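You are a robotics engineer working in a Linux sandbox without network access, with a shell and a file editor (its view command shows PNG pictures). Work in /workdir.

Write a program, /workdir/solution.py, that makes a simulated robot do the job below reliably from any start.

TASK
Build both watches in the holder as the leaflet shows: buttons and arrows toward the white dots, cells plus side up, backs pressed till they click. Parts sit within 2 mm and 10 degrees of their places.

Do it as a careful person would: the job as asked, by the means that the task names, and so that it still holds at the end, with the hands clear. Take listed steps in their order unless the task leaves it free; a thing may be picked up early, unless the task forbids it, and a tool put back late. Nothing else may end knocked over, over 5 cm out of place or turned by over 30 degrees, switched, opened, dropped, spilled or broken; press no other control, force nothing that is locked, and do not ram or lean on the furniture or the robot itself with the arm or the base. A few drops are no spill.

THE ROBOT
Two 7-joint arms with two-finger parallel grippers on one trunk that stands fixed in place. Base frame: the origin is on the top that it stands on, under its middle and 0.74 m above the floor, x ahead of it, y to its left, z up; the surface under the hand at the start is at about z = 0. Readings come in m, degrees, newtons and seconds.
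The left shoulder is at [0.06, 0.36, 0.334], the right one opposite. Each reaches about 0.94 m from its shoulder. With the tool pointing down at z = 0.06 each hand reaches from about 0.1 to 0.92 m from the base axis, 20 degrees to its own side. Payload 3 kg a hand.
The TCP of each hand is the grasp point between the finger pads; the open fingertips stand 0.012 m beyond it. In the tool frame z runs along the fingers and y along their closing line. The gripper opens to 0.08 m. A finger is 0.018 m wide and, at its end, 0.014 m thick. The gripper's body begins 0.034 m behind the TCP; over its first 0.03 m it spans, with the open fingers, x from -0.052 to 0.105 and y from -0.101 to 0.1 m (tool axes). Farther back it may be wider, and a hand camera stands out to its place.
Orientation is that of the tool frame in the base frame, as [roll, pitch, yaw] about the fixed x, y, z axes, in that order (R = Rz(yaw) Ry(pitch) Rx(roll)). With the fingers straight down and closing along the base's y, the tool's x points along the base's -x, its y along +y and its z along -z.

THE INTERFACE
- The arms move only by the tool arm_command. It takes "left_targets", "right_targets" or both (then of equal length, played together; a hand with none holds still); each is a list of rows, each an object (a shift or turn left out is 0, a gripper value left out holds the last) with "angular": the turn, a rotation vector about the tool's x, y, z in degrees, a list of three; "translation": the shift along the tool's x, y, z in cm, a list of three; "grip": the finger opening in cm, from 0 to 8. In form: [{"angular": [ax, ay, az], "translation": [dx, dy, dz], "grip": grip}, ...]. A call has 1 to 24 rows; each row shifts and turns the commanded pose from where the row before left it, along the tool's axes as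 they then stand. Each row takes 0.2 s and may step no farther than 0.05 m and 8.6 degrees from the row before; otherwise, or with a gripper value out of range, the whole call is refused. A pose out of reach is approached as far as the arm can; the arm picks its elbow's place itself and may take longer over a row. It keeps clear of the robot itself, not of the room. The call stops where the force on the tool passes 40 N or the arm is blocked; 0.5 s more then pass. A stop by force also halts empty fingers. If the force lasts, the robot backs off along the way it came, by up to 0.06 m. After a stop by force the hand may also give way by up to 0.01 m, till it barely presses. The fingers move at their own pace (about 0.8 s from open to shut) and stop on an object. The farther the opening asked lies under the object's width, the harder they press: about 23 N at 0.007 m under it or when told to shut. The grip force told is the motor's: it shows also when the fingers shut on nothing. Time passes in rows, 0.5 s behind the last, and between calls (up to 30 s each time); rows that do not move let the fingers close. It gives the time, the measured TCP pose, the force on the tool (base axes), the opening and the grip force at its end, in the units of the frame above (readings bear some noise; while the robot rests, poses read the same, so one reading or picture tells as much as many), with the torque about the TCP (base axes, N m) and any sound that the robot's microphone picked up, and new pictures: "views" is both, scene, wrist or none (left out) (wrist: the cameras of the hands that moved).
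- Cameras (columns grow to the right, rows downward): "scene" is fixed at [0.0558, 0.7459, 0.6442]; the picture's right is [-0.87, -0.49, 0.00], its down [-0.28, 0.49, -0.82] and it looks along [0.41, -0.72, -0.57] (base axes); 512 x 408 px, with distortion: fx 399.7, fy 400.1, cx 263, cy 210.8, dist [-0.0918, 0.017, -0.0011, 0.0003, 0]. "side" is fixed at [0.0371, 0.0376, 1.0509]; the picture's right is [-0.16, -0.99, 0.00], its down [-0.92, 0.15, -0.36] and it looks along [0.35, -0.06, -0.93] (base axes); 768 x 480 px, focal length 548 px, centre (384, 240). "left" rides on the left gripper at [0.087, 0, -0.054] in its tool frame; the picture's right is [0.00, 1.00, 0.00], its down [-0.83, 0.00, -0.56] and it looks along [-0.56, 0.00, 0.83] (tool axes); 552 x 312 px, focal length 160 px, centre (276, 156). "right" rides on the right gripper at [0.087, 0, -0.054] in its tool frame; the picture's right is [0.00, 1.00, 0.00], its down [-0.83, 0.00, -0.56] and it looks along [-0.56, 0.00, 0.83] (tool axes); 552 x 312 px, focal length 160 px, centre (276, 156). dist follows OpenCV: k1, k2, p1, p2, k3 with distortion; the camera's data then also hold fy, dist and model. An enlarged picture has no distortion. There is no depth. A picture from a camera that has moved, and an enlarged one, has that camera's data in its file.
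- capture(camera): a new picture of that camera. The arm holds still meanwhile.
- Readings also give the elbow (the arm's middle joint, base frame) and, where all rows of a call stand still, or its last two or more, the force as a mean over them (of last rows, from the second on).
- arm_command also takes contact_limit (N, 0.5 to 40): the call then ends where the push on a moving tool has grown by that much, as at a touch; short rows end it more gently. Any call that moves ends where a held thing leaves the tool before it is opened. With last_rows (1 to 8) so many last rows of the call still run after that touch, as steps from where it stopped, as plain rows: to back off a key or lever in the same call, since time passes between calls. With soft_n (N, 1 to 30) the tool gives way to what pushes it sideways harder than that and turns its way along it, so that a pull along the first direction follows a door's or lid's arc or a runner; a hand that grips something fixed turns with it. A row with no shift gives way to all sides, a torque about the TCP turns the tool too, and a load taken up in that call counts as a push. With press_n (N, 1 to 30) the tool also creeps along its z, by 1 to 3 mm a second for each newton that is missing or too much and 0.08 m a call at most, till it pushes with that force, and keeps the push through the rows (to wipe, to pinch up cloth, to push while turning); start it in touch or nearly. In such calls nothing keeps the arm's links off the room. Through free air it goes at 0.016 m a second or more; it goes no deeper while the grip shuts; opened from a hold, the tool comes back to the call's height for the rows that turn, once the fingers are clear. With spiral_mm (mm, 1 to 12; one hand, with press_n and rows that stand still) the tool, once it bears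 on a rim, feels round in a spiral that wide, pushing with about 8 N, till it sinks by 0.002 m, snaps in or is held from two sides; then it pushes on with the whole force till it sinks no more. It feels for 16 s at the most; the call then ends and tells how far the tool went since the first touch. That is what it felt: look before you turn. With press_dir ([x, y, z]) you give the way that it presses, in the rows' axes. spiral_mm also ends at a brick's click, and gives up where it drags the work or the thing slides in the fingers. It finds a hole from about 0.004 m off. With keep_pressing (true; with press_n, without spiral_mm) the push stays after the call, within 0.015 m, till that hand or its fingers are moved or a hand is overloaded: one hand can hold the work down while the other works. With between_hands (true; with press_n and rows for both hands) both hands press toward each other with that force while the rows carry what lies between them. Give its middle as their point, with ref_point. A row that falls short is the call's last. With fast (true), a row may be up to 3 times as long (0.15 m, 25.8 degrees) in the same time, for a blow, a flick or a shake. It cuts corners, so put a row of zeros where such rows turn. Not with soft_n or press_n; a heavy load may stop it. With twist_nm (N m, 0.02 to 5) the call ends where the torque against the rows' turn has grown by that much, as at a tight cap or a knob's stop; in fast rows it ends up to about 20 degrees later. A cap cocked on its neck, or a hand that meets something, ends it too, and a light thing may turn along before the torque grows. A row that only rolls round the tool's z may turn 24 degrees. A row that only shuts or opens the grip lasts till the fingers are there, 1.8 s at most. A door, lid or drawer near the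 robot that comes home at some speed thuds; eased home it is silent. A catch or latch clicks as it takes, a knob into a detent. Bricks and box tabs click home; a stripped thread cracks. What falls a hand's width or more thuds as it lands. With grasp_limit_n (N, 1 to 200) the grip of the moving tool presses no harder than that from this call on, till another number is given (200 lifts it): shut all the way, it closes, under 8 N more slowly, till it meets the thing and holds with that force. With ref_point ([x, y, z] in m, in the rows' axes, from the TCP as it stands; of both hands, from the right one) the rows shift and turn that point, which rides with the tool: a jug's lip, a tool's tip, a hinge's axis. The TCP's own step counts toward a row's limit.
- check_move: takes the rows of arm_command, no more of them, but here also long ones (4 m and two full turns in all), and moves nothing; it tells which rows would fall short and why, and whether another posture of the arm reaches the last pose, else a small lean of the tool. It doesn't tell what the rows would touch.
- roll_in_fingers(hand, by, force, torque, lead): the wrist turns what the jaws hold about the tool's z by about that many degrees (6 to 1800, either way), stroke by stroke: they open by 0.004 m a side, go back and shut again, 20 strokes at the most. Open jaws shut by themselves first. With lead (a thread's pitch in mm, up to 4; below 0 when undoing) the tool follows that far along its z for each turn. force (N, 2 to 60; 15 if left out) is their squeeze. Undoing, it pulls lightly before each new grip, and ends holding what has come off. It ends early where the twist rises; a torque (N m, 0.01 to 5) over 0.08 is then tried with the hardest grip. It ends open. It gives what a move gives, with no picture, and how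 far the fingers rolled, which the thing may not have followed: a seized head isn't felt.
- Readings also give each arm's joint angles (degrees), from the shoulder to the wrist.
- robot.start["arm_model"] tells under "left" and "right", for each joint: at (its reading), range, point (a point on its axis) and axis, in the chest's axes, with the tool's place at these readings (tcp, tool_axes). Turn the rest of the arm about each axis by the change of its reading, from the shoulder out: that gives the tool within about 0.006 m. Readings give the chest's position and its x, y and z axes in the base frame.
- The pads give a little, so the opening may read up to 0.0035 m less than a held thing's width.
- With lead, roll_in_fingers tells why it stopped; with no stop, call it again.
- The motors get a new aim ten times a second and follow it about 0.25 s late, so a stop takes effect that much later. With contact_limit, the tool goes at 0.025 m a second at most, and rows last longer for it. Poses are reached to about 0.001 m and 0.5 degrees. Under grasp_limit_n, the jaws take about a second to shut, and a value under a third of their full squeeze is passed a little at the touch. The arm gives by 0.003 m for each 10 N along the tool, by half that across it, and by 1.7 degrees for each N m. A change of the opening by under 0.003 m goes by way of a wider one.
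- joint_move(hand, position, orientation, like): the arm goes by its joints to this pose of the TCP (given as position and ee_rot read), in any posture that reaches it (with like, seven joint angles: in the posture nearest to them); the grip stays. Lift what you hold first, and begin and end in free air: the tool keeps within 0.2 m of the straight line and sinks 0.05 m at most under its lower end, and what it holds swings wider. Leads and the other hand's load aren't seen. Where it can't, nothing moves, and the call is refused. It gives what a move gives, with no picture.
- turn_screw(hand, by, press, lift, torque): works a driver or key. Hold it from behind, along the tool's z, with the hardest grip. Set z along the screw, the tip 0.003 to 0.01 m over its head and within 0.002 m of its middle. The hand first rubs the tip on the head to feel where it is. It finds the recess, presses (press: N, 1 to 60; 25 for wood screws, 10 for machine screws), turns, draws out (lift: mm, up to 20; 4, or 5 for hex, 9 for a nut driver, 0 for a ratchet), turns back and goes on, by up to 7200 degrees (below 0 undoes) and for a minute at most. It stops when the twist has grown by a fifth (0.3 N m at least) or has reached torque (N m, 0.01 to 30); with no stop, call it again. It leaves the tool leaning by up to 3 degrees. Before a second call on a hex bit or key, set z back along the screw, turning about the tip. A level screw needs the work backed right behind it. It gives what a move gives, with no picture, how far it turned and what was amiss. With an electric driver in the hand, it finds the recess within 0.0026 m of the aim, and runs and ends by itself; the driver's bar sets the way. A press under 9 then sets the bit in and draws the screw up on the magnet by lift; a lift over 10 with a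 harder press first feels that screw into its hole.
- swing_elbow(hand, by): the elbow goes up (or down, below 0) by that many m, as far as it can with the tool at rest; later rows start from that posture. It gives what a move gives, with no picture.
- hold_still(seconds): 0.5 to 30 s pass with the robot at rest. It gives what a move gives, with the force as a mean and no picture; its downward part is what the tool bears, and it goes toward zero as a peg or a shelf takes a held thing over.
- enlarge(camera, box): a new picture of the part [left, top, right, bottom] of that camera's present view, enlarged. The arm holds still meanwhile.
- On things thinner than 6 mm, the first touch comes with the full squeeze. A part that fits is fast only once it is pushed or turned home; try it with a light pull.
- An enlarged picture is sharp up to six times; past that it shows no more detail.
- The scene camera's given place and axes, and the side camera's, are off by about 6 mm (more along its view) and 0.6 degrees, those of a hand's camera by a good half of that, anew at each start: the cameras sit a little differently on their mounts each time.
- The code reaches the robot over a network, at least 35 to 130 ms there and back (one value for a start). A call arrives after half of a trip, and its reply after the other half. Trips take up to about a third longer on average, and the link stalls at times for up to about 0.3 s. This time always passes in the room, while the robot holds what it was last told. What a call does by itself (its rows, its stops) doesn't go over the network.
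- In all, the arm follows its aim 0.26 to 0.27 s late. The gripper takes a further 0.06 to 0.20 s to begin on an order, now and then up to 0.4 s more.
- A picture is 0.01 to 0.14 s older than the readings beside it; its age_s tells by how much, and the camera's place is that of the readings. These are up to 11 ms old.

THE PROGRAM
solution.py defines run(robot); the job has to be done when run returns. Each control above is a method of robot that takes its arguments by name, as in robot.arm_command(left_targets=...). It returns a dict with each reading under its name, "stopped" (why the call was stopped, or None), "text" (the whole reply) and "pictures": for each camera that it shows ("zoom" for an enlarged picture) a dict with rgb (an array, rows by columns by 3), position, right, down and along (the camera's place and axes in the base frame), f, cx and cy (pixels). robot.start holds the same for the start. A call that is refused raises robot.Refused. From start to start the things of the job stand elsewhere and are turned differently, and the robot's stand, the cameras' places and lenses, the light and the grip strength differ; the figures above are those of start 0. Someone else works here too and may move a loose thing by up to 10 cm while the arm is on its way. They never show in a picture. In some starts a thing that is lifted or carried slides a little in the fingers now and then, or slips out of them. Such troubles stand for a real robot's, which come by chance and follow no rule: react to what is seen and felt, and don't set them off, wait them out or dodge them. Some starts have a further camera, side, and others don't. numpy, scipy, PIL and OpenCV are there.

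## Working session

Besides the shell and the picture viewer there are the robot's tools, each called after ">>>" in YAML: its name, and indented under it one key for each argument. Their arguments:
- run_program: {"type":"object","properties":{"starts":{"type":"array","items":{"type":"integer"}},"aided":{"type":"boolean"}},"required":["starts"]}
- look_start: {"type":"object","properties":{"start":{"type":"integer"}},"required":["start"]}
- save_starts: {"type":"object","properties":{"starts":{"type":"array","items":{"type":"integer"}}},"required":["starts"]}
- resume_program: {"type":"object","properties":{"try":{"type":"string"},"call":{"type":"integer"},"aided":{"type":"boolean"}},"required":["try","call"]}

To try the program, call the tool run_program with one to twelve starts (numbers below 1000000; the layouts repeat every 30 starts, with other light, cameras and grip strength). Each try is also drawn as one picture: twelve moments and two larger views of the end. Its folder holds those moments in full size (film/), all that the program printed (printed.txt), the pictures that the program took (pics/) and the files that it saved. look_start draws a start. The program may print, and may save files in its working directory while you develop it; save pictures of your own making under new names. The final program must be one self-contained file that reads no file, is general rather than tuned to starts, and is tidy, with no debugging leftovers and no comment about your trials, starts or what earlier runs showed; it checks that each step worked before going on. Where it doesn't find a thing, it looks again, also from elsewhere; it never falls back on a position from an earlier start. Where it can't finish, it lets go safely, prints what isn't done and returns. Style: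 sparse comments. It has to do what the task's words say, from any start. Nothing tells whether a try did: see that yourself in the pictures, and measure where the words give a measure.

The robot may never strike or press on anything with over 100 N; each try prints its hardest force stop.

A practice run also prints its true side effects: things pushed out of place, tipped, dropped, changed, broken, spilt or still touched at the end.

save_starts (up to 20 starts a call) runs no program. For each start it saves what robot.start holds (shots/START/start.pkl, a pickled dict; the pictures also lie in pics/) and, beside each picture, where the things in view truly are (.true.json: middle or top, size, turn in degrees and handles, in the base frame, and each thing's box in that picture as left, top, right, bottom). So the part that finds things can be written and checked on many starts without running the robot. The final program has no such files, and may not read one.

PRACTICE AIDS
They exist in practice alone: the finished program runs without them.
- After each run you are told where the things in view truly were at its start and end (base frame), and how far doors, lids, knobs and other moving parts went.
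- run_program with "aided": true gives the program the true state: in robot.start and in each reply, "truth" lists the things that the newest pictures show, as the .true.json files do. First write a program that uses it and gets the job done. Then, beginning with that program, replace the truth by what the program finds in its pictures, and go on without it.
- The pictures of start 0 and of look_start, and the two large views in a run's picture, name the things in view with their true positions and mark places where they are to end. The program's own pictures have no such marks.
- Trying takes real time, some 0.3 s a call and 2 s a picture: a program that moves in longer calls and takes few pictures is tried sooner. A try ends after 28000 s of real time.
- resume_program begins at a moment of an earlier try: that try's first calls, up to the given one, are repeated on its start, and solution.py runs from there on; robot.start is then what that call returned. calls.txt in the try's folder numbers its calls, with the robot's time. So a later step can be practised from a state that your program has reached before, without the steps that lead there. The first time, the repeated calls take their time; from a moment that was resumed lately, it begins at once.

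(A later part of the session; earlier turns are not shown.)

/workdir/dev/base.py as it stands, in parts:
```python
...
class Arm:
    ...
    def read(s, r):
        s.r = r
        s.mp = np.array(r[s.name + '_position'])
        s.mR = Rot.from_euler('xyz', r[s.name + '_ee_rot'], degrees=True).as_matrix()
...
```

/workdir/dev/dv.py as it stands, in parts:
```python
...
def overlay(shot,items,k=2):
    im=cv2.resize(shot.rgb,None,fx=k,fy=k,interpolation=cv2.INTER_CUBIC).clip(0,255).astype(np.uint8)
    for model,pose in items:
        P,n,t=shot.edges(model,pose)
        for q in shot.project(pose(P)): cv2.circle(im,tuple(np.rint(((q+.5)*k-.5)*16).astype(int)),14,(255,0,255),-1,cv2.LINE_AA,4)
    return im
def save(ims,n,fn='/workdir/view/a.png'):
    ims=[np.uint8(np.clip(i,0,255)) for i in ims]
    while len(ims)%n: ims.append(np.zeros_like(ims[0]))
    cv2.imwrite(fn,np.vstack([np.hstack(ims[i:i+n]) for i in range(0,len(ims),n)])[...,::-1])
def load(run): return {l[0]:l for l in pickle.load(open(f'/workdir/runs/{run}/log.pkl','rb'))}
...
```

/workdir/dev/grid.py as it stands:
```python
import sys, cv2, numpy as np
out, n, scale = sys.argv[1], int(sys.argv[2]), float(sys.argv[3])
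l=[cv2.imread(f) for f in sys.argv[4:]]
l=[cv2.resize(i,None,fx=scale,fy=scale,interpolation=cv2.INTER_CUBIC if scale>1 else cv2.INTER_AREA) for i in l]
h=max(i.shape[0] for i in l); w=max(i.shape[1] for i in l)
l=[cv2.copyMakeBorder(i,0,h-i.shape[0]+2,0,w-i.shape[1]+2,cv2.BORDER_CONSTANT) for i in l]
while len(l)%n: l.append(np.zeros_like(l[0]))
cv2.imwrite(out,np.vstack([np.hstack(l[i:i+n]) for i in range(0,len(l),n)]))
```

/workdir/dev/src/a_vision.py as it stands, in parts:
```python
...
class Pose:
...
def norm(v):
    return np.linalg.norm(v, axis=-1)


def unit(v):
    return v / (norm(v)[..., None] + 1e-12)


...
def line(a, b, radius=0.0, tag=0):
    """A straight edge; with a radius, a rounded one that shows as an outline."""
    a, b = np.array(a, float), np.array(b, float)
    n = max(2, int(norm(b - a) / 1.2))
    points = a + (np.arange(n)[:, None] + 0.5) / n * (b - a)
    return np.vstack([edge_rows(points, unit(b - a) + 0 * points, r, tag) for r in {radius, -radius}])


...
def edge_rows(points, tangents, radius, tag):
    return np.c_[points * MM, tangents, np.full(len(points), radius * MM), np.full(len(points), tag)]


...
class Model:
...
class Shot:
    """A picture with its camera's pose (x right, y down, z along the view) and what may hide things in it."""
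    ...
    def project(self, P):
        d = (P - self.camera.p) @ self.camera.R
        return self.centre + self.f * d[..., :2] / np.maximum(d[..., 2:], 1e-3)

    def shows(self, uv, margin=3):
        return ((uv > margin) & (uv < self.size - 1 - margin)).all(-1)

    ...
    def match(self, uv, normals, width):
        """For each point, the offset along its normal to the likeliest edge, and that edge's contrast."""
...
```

```bash
cd /workdir && cat > dev/cal5.py <<'E'
exec(open('/workdir/dev/dv.py').read())
mr,ml=[Pose(*m) for m in pickle.load(open('/workdir/dev/mount3.pkl','rb'))]
R=load('004_start3'); L=load('007_start3')
def fm(w,c):
    e=[]
    for s in (-1,1):
        e+=[line((8.7,s*(w/2+c[0]),-5.0),(8.7,s*(w/2+c[1]),9.5)),line((7,s*(w/2+c[2]),-5.8),(-7,s*(w/2+c[3]),-5.8)),
            line((8.7,s*(w/2+1),c[4]),(8.7,s*(w/2+6),c[4])), line((c[5],s*(w/2+1),-5.8),(c[5],s*(w/2+5),-5.8)), line((8.0,s*(w/2+2.5),c[6]),(8.0,s*(w/2+10),c[6]))]
    return Model(e,lambda P:P[...,0]>1e9)
ims=[]
for D,m,keys in ((R,mr,('f40',)),(R,mr,('f80',)),(L,ml,('f801',)),(L,ml,('f80-1',))):
    c=np.array([9.3,9.3,8.2,8.2,-5.8,-8.7,10.0]); 
    W=[D[k][3][D[k][1]+'_width']*1000 for k in keys]; print(W)
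    for wd in (9,6,3,2):
        F=[]
        for k,w in zip(keys,W):
            s=Shot(D[k][2],m); M=fm(w,c); P=M.points; uv=s.project(P); n=unit(s.project(P+1e-4*M.tangents)-uv)[:,::-1]*[1,-1]
            ok=s.shows(uv); o,ct=s.match(uv,n,wd); F.append((s,w,n,uv+o[:,None]*n,ok*(ct>3)))
        r=least_squares(lambda c:np.concatenate([((s.project(fm(w,c).points)-uv)*n).sum(1)*ok for s,w,n,uv,ok in F]),c,loss='soft_l1',f_scale=.3); c=r.x
    print(c,np.median(abs(r.fun[r.fun!=0])))
    for k,w in zip(keys,W): ims.append(overlay(Shot(D[k][2],m),[(fm(w,c),Pose())],2))
save(ims,2)
E
python dev/cal5.py
```

```text
[40.0]
[ 9.69  9.63  8.27  8.26 -5.38 -8.08 10.43] 0.05732968877476638
[79.8]
[ 9.9   9.79  8.46  8.42 -5.36 -8.71 10.47] 0.04923710313363067
[79.9]Traceback (most recent call last):
  File "/workdir/dev/cal5.py", line 19, in <module>
    r=least_squares(lambda c:np.concatenate([((s.project(fm(w,c).points)-uv)*n).sum(1)*ok for s,w,n,uv,ok in F]),c,loss='soft_l1',f_scale=.3); c=r.x
    return func(*args, **kwargs)
    result = trf(vector_fun.fun, vector_fun.jac, x0, f0, J0, lb, ub, ftol, xtol,
                 gtol, max_nfev, x_scale, loss_function, tr_solver,
                 tr_options.copy(), verbose, callback=callback_wrapped)
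    return trf_no_bounds(
        fun, jac, x0, f0, J0, ftol, xtol, gtol, max_nfev, x_scale,
        loss_function, tr_solver, tr_options, verbose, callback=callback)
    f_new = fun(x_new)
    self._update_fun()
    ~~~~~~~~~~~~~~~~^^
    self.f = self.fun_wrapped(xp_copy(self.x))
             ~~~~~~~~~~~~~~~~^^^^^^^^^^^^^^^^^
    return np.atleast_1d(self.fun(x))
                         ~~~~~~~~^^^
    return self.f(x, *self.args, **self.kwargs)
           ~~~~~~^^^^^^^^^^^^^^^^^^^^^^^^^^^^^^
  File "/workdir/dev/cal5.py", line 19, in <lambda>
    r=least_squares(lambda c:np.concatenate([((s.project(fm(w,c).points)-uv)*n).sum(1)*ok for s,w,n,uv,ok in F]),c,loss='soft_l1',f_scale=.3); c=r.x
                                               ~~~~~~~~~~~~~~~~~~~~~~~~~^~~
ValueError: operands could not be broadcast together with shapes (74,2) (72,2) 
```

View /workdir/view/a.png

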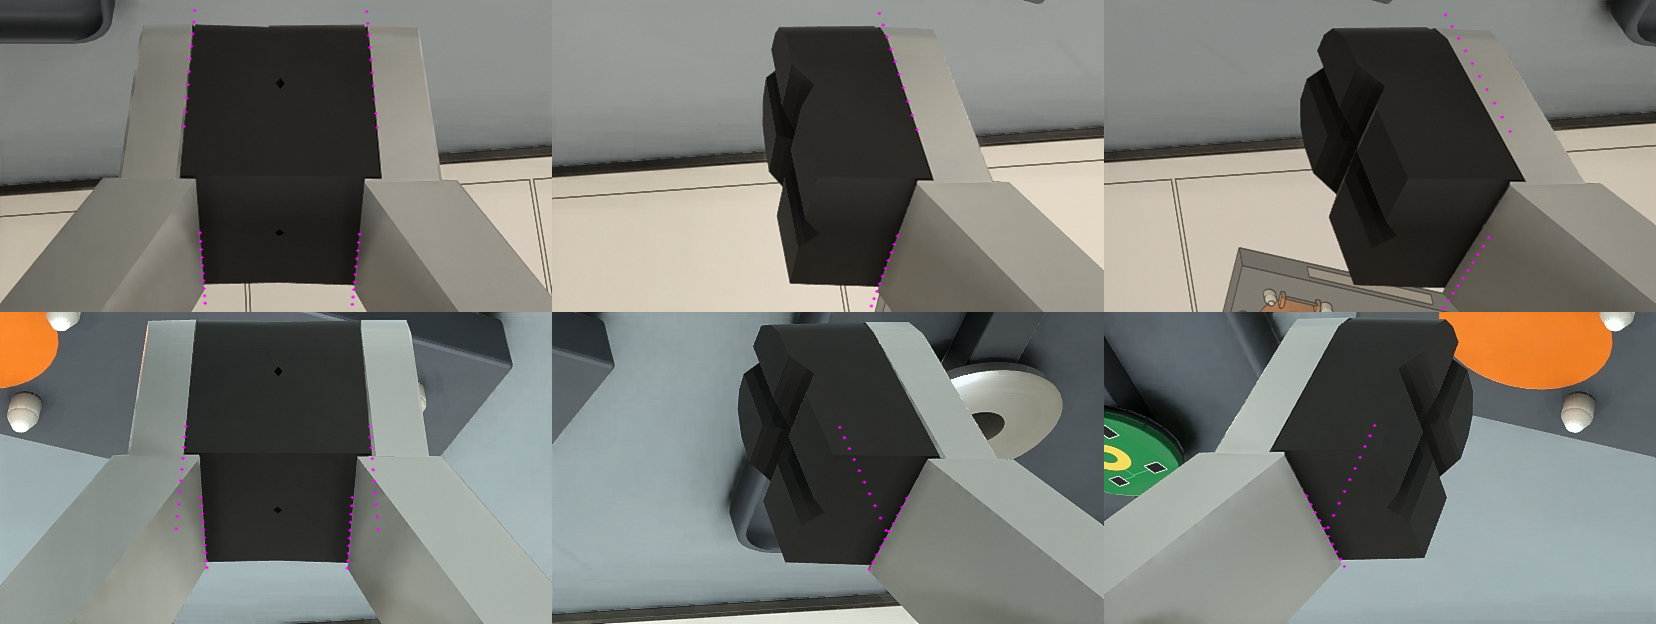

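```bash
cd /workdir && sed -i 's/(8.7,s\*(w\/2+c\[1\]),9.5)/(8.7,s*(w\/2+c[1]),9.0)/; s/-5.0),(8.7/-4.9),(8.7/' dev/cal5.py && python dev/cal5.py
```

```text
[40.0]
[ 9.68  9.64  8.27  8.26 -5.38 -8.08 10.43] 0.04288190506984059
[79.8]
[ 9.9   9.8   8.46  8.42 -5.36 -8.71 10.47] 0.028519608248581414
[79.9]Traceback (most recent call last):
  File "/workdir/dev/cal5.py", line 19, in <module>
    r=least_squares(lambda c:np.concatenate([((s.project(fm(w,c).points)-uv)*n).sum(1)*ok for s,w,n,uv,ok in F]),c,loss='soft_l1',f_scale=.3); c=r.x
    return func(*args, **kwargs)
    result = trf(vector_fun.fun, vector_fun.jac, x0, f0, J0, lb, ub, ftol, xtol,
                 gtol, max_nfev, x_scale, loss_function, tr_solver,
                 tr_options.copy(), verbose, callback=callback_wrapped)
    return trf_no_bounds(
        fun, jac, x0, f0, J0, ftol, xtol, gtol, max_nfev, x_scale,
        loss_function, tr_solver, tr_options, verbose, callback=callback)
    f_new = fun(x_new)
    self._update_fun()
    ~~~~~~~~~~~~~~~~^^
    self.f = self.fun_wrapped(xp_copy(self.x))
             ~~~~~~~~~~~~~~~~^^^^^^^^^^^^^^^^^
    return np.atleast_1d(self.fun(x))
                         ~~~~~~~~^^^
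    return self.f(x, *self.args, **self.kwargs)
           ~~~~~~^^^^^^^^^^^^^^^^^^^^^^^^^^^^^^
  File "/workdir/dev/cal5.py", line 19, in <lambda>
    r=least_squares(lambda c:np.concatenate([((s.project(fm(w,c).points)-uv)*n).sum(1)*ok for s,w,n,uv,ok in F]),c,loss='soft_l1',f_scale=.3); c=r.x
                                               ~~~~~~~~~~~~~~~~~~~~~~~~~^~~
ValueError: operands could not be broadcast together with shapes (72,2) (70,2) 
```

View /workdir/view/a.png

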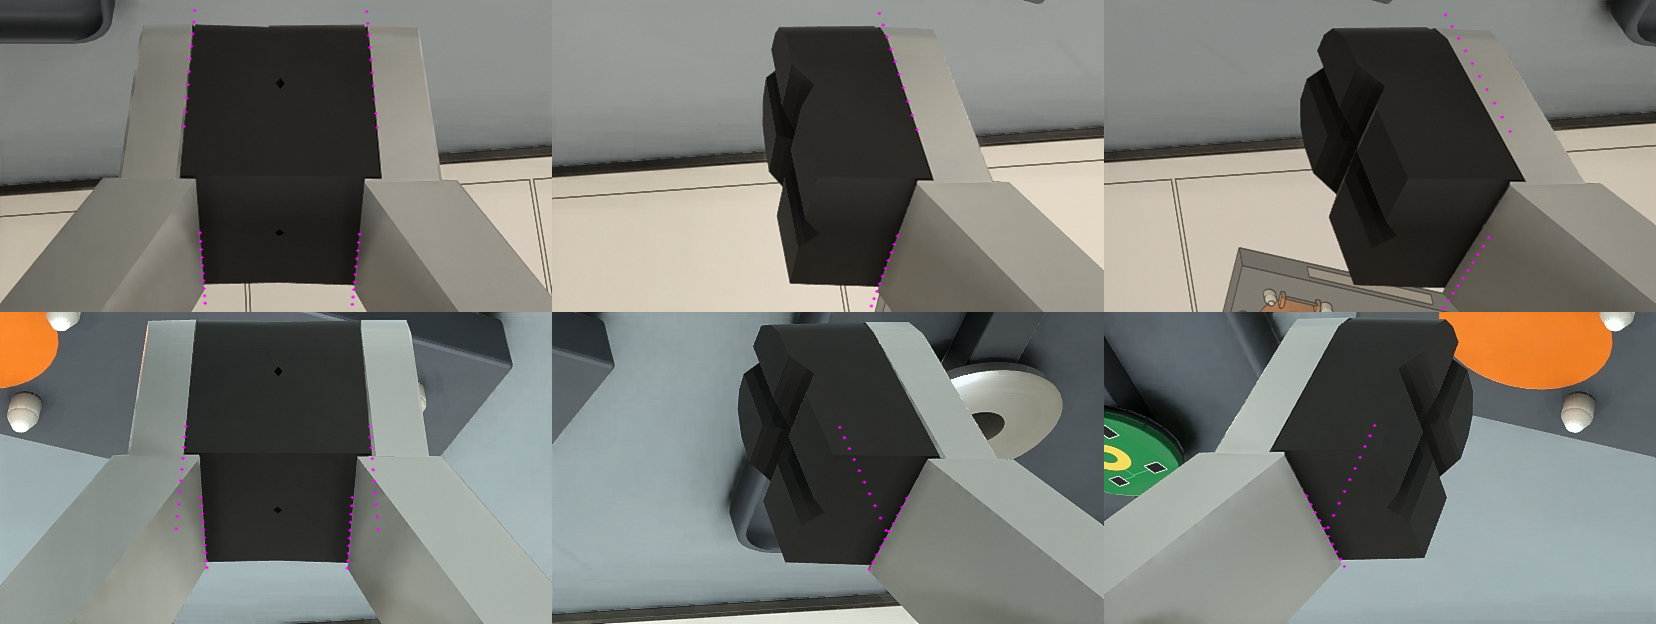

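```bash
cd /workdir && python - <<'E'
s=open('dev/cal5.py').read()
s=s.replace("def fm(w,c):","""def line(a,b):
    a,b=np.array(a,float),np.array(b,float); P=a+(np.arange(10)[:,None]+.5)/10*(b-a); return edge_rows(P,unit(b-a)+0*P,0,0)
def fm(w,c):""").replace("[9.3,9.3,8.2,8.2,-5.8,-8.7,10.0]","[9.7,9.7,8.3,8.3,-5.4,-8.7,10.4]")
open('dev/cal5.py','w').write(s)
E
python dev/cal5.py
```

```text
[40.0]
[ 9.68  9.64  8.27  8.27 -5.39 -8.07 10.44] 0.09507177521279818
[79.8]
[ 9.9   9.81  8.46  8.42 -5.36 -8.21 10.47] 0.08849171125412876
[79.9]
[ 9.93  9.35  8.5   8.46 -5.73 -8.81  9.81] 0.1642198208380129
[79.9]
[ 9.98  9.92  8.58  8.68 -5.4  -8.47 10.15] 0.0885374909784176
```

View /workdir/view/a.png

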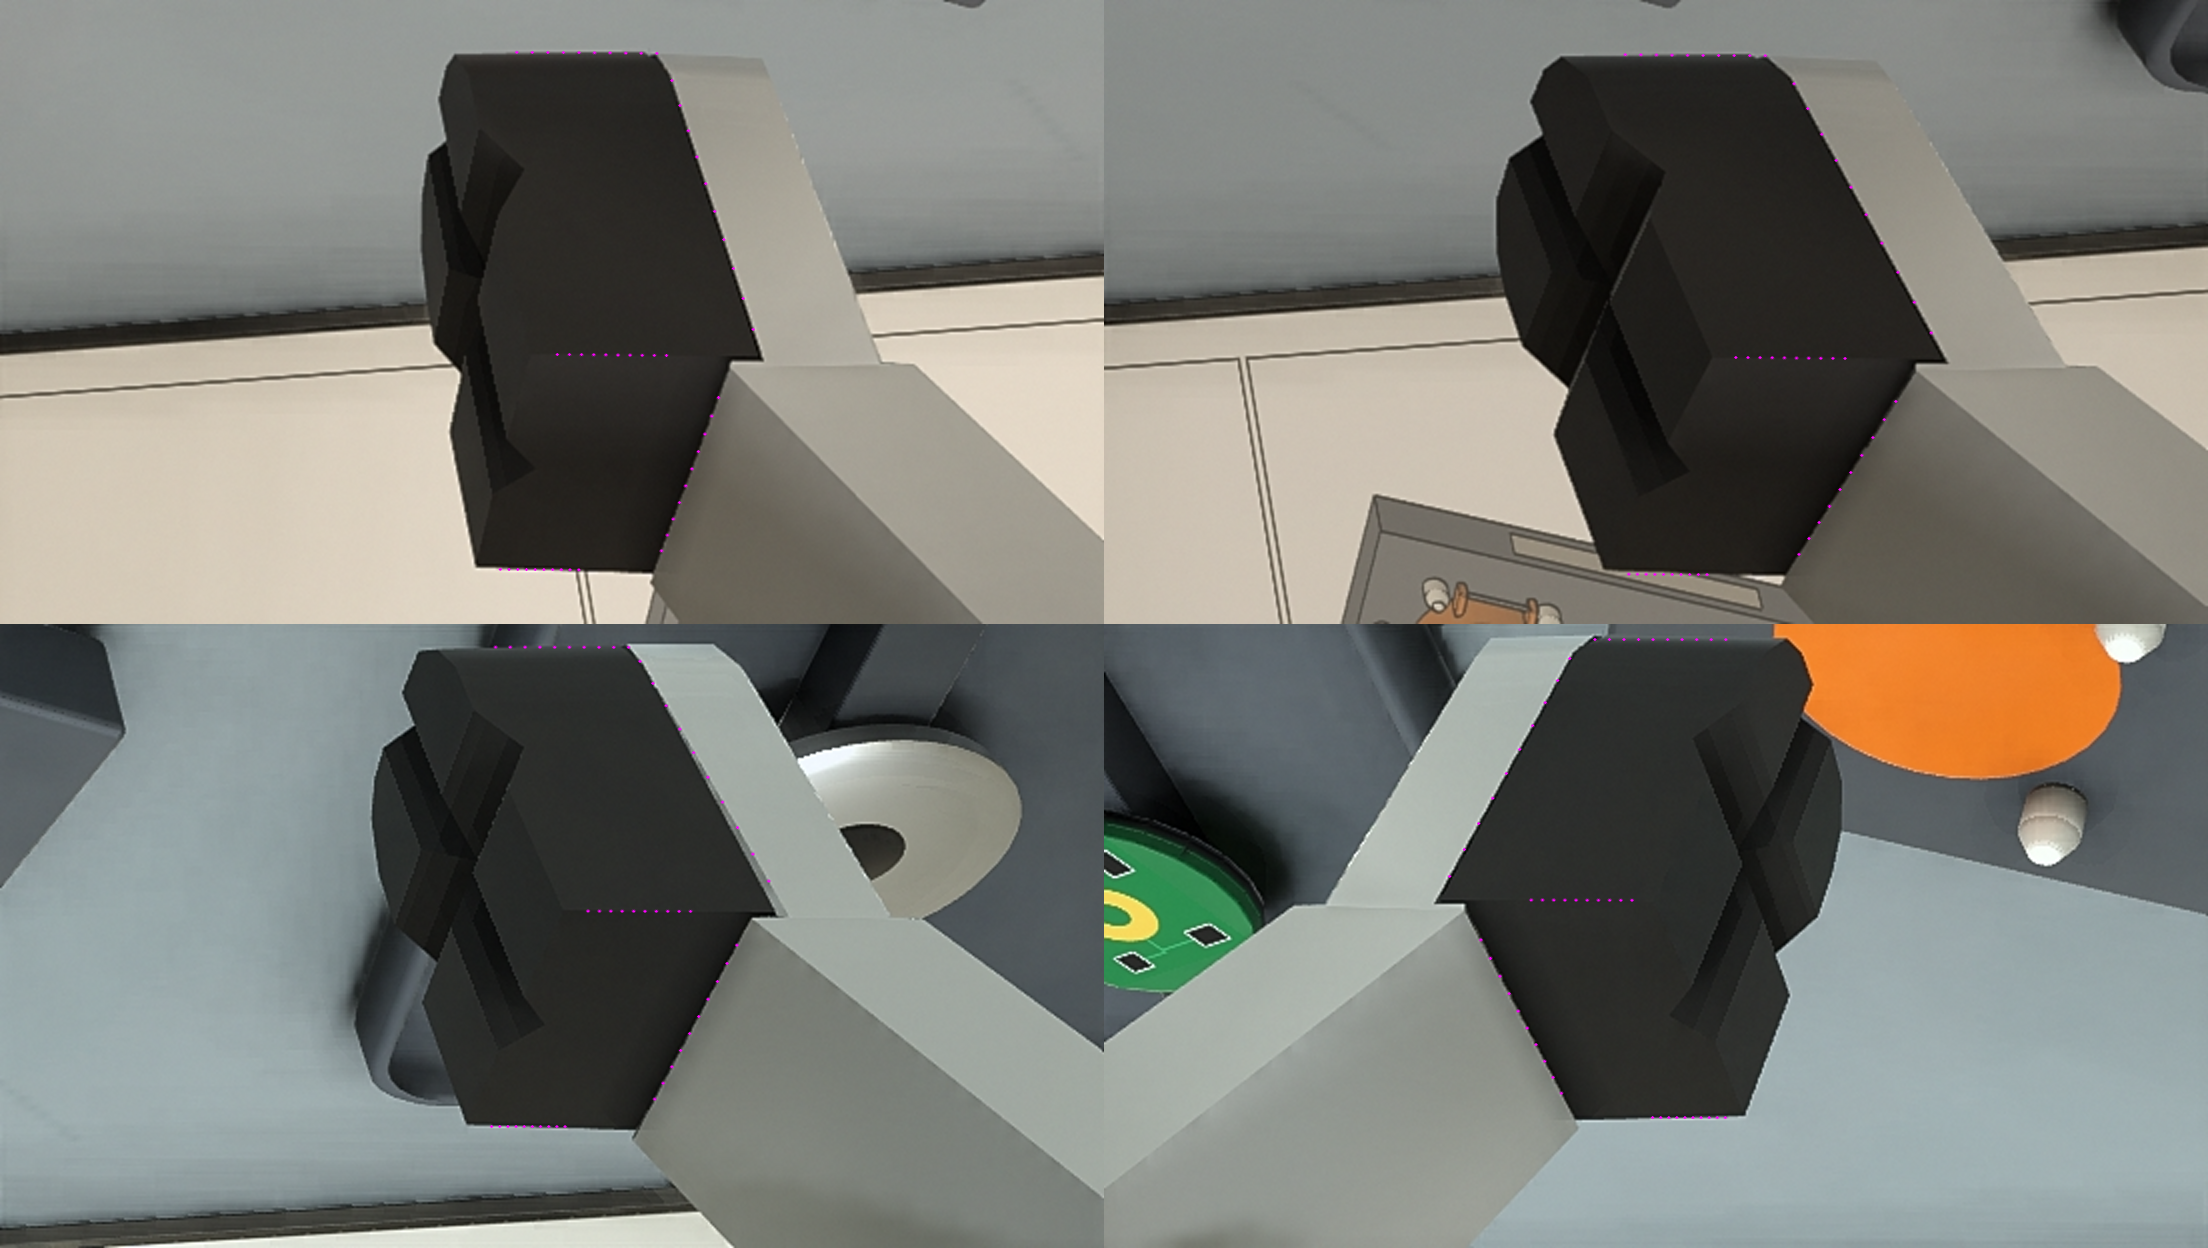

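```bash
cd /workdir
cat > dev/truth.py <<'E'
import json,numpy as np
def things(s):
    T={}
    for c in ['side','scene','left','right']:
        try: t=json.load(open(f'/workdir/shots/{s}/pics/000_{c}.true.json'))['things']
        except Exception: continue
        for a in t: T[(a['name'],tuple(a['centre']))]=a
    return list(T.values())
E
cat > dev/reach.py <<'E'
import sys; sys.path.insert(0,'dev')
from truth import *
S={'L':np.array([.06,.36]),'R':np.array([.06,-.36])}
for s in range(30):
    T=things(s); H=[t for t in T if 'holder' in t['name']][0]; Lf=[t for t in T if 'leaflet' in t['name']][0]
    u=np.array([np.cos(np.radians(H['yaw'])),np.sin(np.radians(H['yaw']))]); pads=[np.array(H['centre'][:2])+k*.045*u for k in (1,-1)]
    a=np.radians(Lf['yaw']); ax=np.array([np.cos(a),np.sin(a)]); nrm=np.array([-ax[1],ax[0]]); nrm*=np.sign(nrm[0]); c=np.array(Lf['centre'][:2])-nrm*.096
    def dl(p):
        d=p-c; return np.hypot(max(abs(d@ax)-.21,0),max(-d@nrm,0))
    out=[]
    for t in T:
        if 'holder' in t['name'] or 'leaflet' in t['name']: continue
        p=np.array(t['centre'][:2]); ps=pads[:1] if 'orange' in t['name'] else pads[1:] if 'teal' in t['name'] else pads
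        m=min(max(min(min(r-.29,.795-r) for r in (np.linalg.norm(p-sh),np.linalg.norm(q-sh))) for sh in S.values()) for q in ps)
        out.append((m,t['name'].split()[-1],dl(p)))
    print(s,len(T),'pads r', [(k,int(1000*np.linalg.norm(q-sh))) for q in pads for k,sh in S.items()],'post',int(1000*min(np.linalg.norm(q) for q in pads)),'leaf pad',int(1000*min(dl(q) for q in pads)),'leaf part',min((int(o[2]*1000),o[1]) for o in out),'bad',[(int(m*1000),n) for m,n,_ in out if m<0.005])
E
python dev/reach.py; python dev/grid.py view/a.png 5 0.6 $(for i in 0 1 2 3 4 5 6 7 8 9 10 11 12 13 14 15 16 17 18 19; do echo shots/$i/pics/000_scene.png; done)
```

```text
0 12 pads r [('L', 413), ('R', 510), ('L', 421), ('R', 423)] post 281 leaf pad 189 leaf part (106, 'board') bad []
1 14 pads r [('L', 183), ('R', 538), ('L', 262), ('R', 479)] post 183 leaf pad 329 leaf part (101, 'shell') bad []
2 13 pads r [('L', 509), ('R', 372), ('L', 565), ('R', 432)] post 321 leaf pad 86 leaf part (75, 'shell') bad []
3 14 pads r [('L', 483), ('R', 444), ('L', 442), ('R', 529)] post 352 leaf pad 140 leaf part (115, 'cover') bad []
4 14 pads r [('L', 337), ('R', 497), ('L', 312), ('R', 447)] post 192 leaf pad 208 leaf part (81, 'shell') bad []
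5 14 pads r [('L', 443), ('R', 439), ('L', 405), ('R', 387)] post 226 leaf pad 235 leaf part (142, 'board') bad []
6 14 pads r [('L', 374), ('R', 526), ('L', 446), ('R', 570)] post 337 leaf pad 107 leaf part (142, 'board') bad []
7 13 pads r [('L', 373), ('R', 535), ('L', 307), ('R', 608)] post 345 leaf pad 216 leaf part (86, 'shell') bad [(-13, 'shell')]
8 13 pads r [('L', 492), ('R', 308), ('L', 411), ('R', 339)] post 170 leaf pad 266 leaf part (120, 'shell') bad []
9 14 pads r [('L', 422), ('R', 383), ('L', 385), ('R', 357)] post 152 leaf pad 300 leaf part (70, 'shell') bad []
10 14 pads r [('L', 322), ('R', 504), ('L', 364), ('R', 415)] post 210 leaf pad 277 leaf part (111, 'board') bad []
11 14 pads r [('L', 427), ('R', 434), ('L', 355), ('R', 428)] post 217 leaf pad 248 leaf part (132, 'board') bad []
12 14 pads r [('L', 368), ('R', 560), ('L', 423), ('R', 478)] post 332 leaf pad 130 leaf part (94, 'shell') bad []
13 13 pads r [('L', 380), ('R', 360), ('L', 291), ('R', 445)] post 148 leaf pad 321 leaf part (77, 'shell') bad [(1, 'cell'), (1, 'ring'), (1, 'cell'), (1, 'tray')]
14 14 pads r [('L', 398), ('R', 425), ('L', 331), ('R', 427)] post 184 leaf pad 263 leaf part (101, 'shell') bad []
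15 13 pads r [('L', 400), ('R', 356), ('L', 421), ('R', 406)] post 177 leaf pad 237 leaf part (116, 'shell') bad []
16 14 pads r [('L', 338), ('R', 470), ('L', 421), ('R', 463)] post 252 leaf pad 211 leaf part (83, 'board') bad []
17 14 pads r [('L', 520), ('R', 450), ('L', 492), ('R', 373)] post 306 leaf pad 140 leaf part (79, 'board') bad []
18 14 pads r [('L', 448), ('R', 428), ('L', 386), ('R', 404)] post 223 leaf pad 215 leaf part (89, 'shell') bad []
19 14 pads r [('L', 472), ('R', 432), ('L', 411), ('R', 399)] post 246 leaf pad 193 leaf part (95, 'shell') bad []
20 14 pads r [('L', 286), ('R', 446), ('L', 329), ('R', 455)] post 149 leaf pad 305 leaf part (76, 'board') bad [(1, 'shell'), (-3, 'cell')]
21 13 pads r [('L', 444), ('R', 360), ('L', 426), ('R', 315)] post 160 leaf pad 289 leaf part (92, 'board') bad []
22 13 pads r [('L', 396), ('R', 427), ('L', 453), ('R', 471)] post 260 leaf pad 66 leaf part (114, 'board') bad [(2, 'shell')]
23 14 pads r [('L', 456), ('R', 393), ('L', 500), ('R', 456)] post 287 leaf pad 135 leaf part (103, 'board') bad []
24 13 pads r [('L', 535), ('R', 421), ('L', 460), ('R', 393)] post 291 leaf pad 131 leaf part (132, 'board') bad []
25 14 pads r [('L', 486), ('R', 516), ('L', 425), ('R', 462)] post 319 leaf pad 145 leaf part (117, 'board') bad []
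26 14 pads r [('L', 296), ('R', 429), ('L', 323), ('R', 448)] post 126 leaf pad 316 leaf part (87, 'shell') bad []
27 14 pads r [('L', 425), ('R', 635), ('L', 403), ('R', 548)] post 377 leaf pad 103 leaf part (109, 'board') bad []
28 13 pads r [('L', 405), ('R', 405), ('L', 338), ('R', 411)] post 168 leaf pad 286 leaf part (93, 'board') bad []
29 14 pads r [('L', 399), ('R', 456), ('L', 475), ('R', 481)] post 292 leaf pad 132 leaf part (85, 'shell') bad []
```

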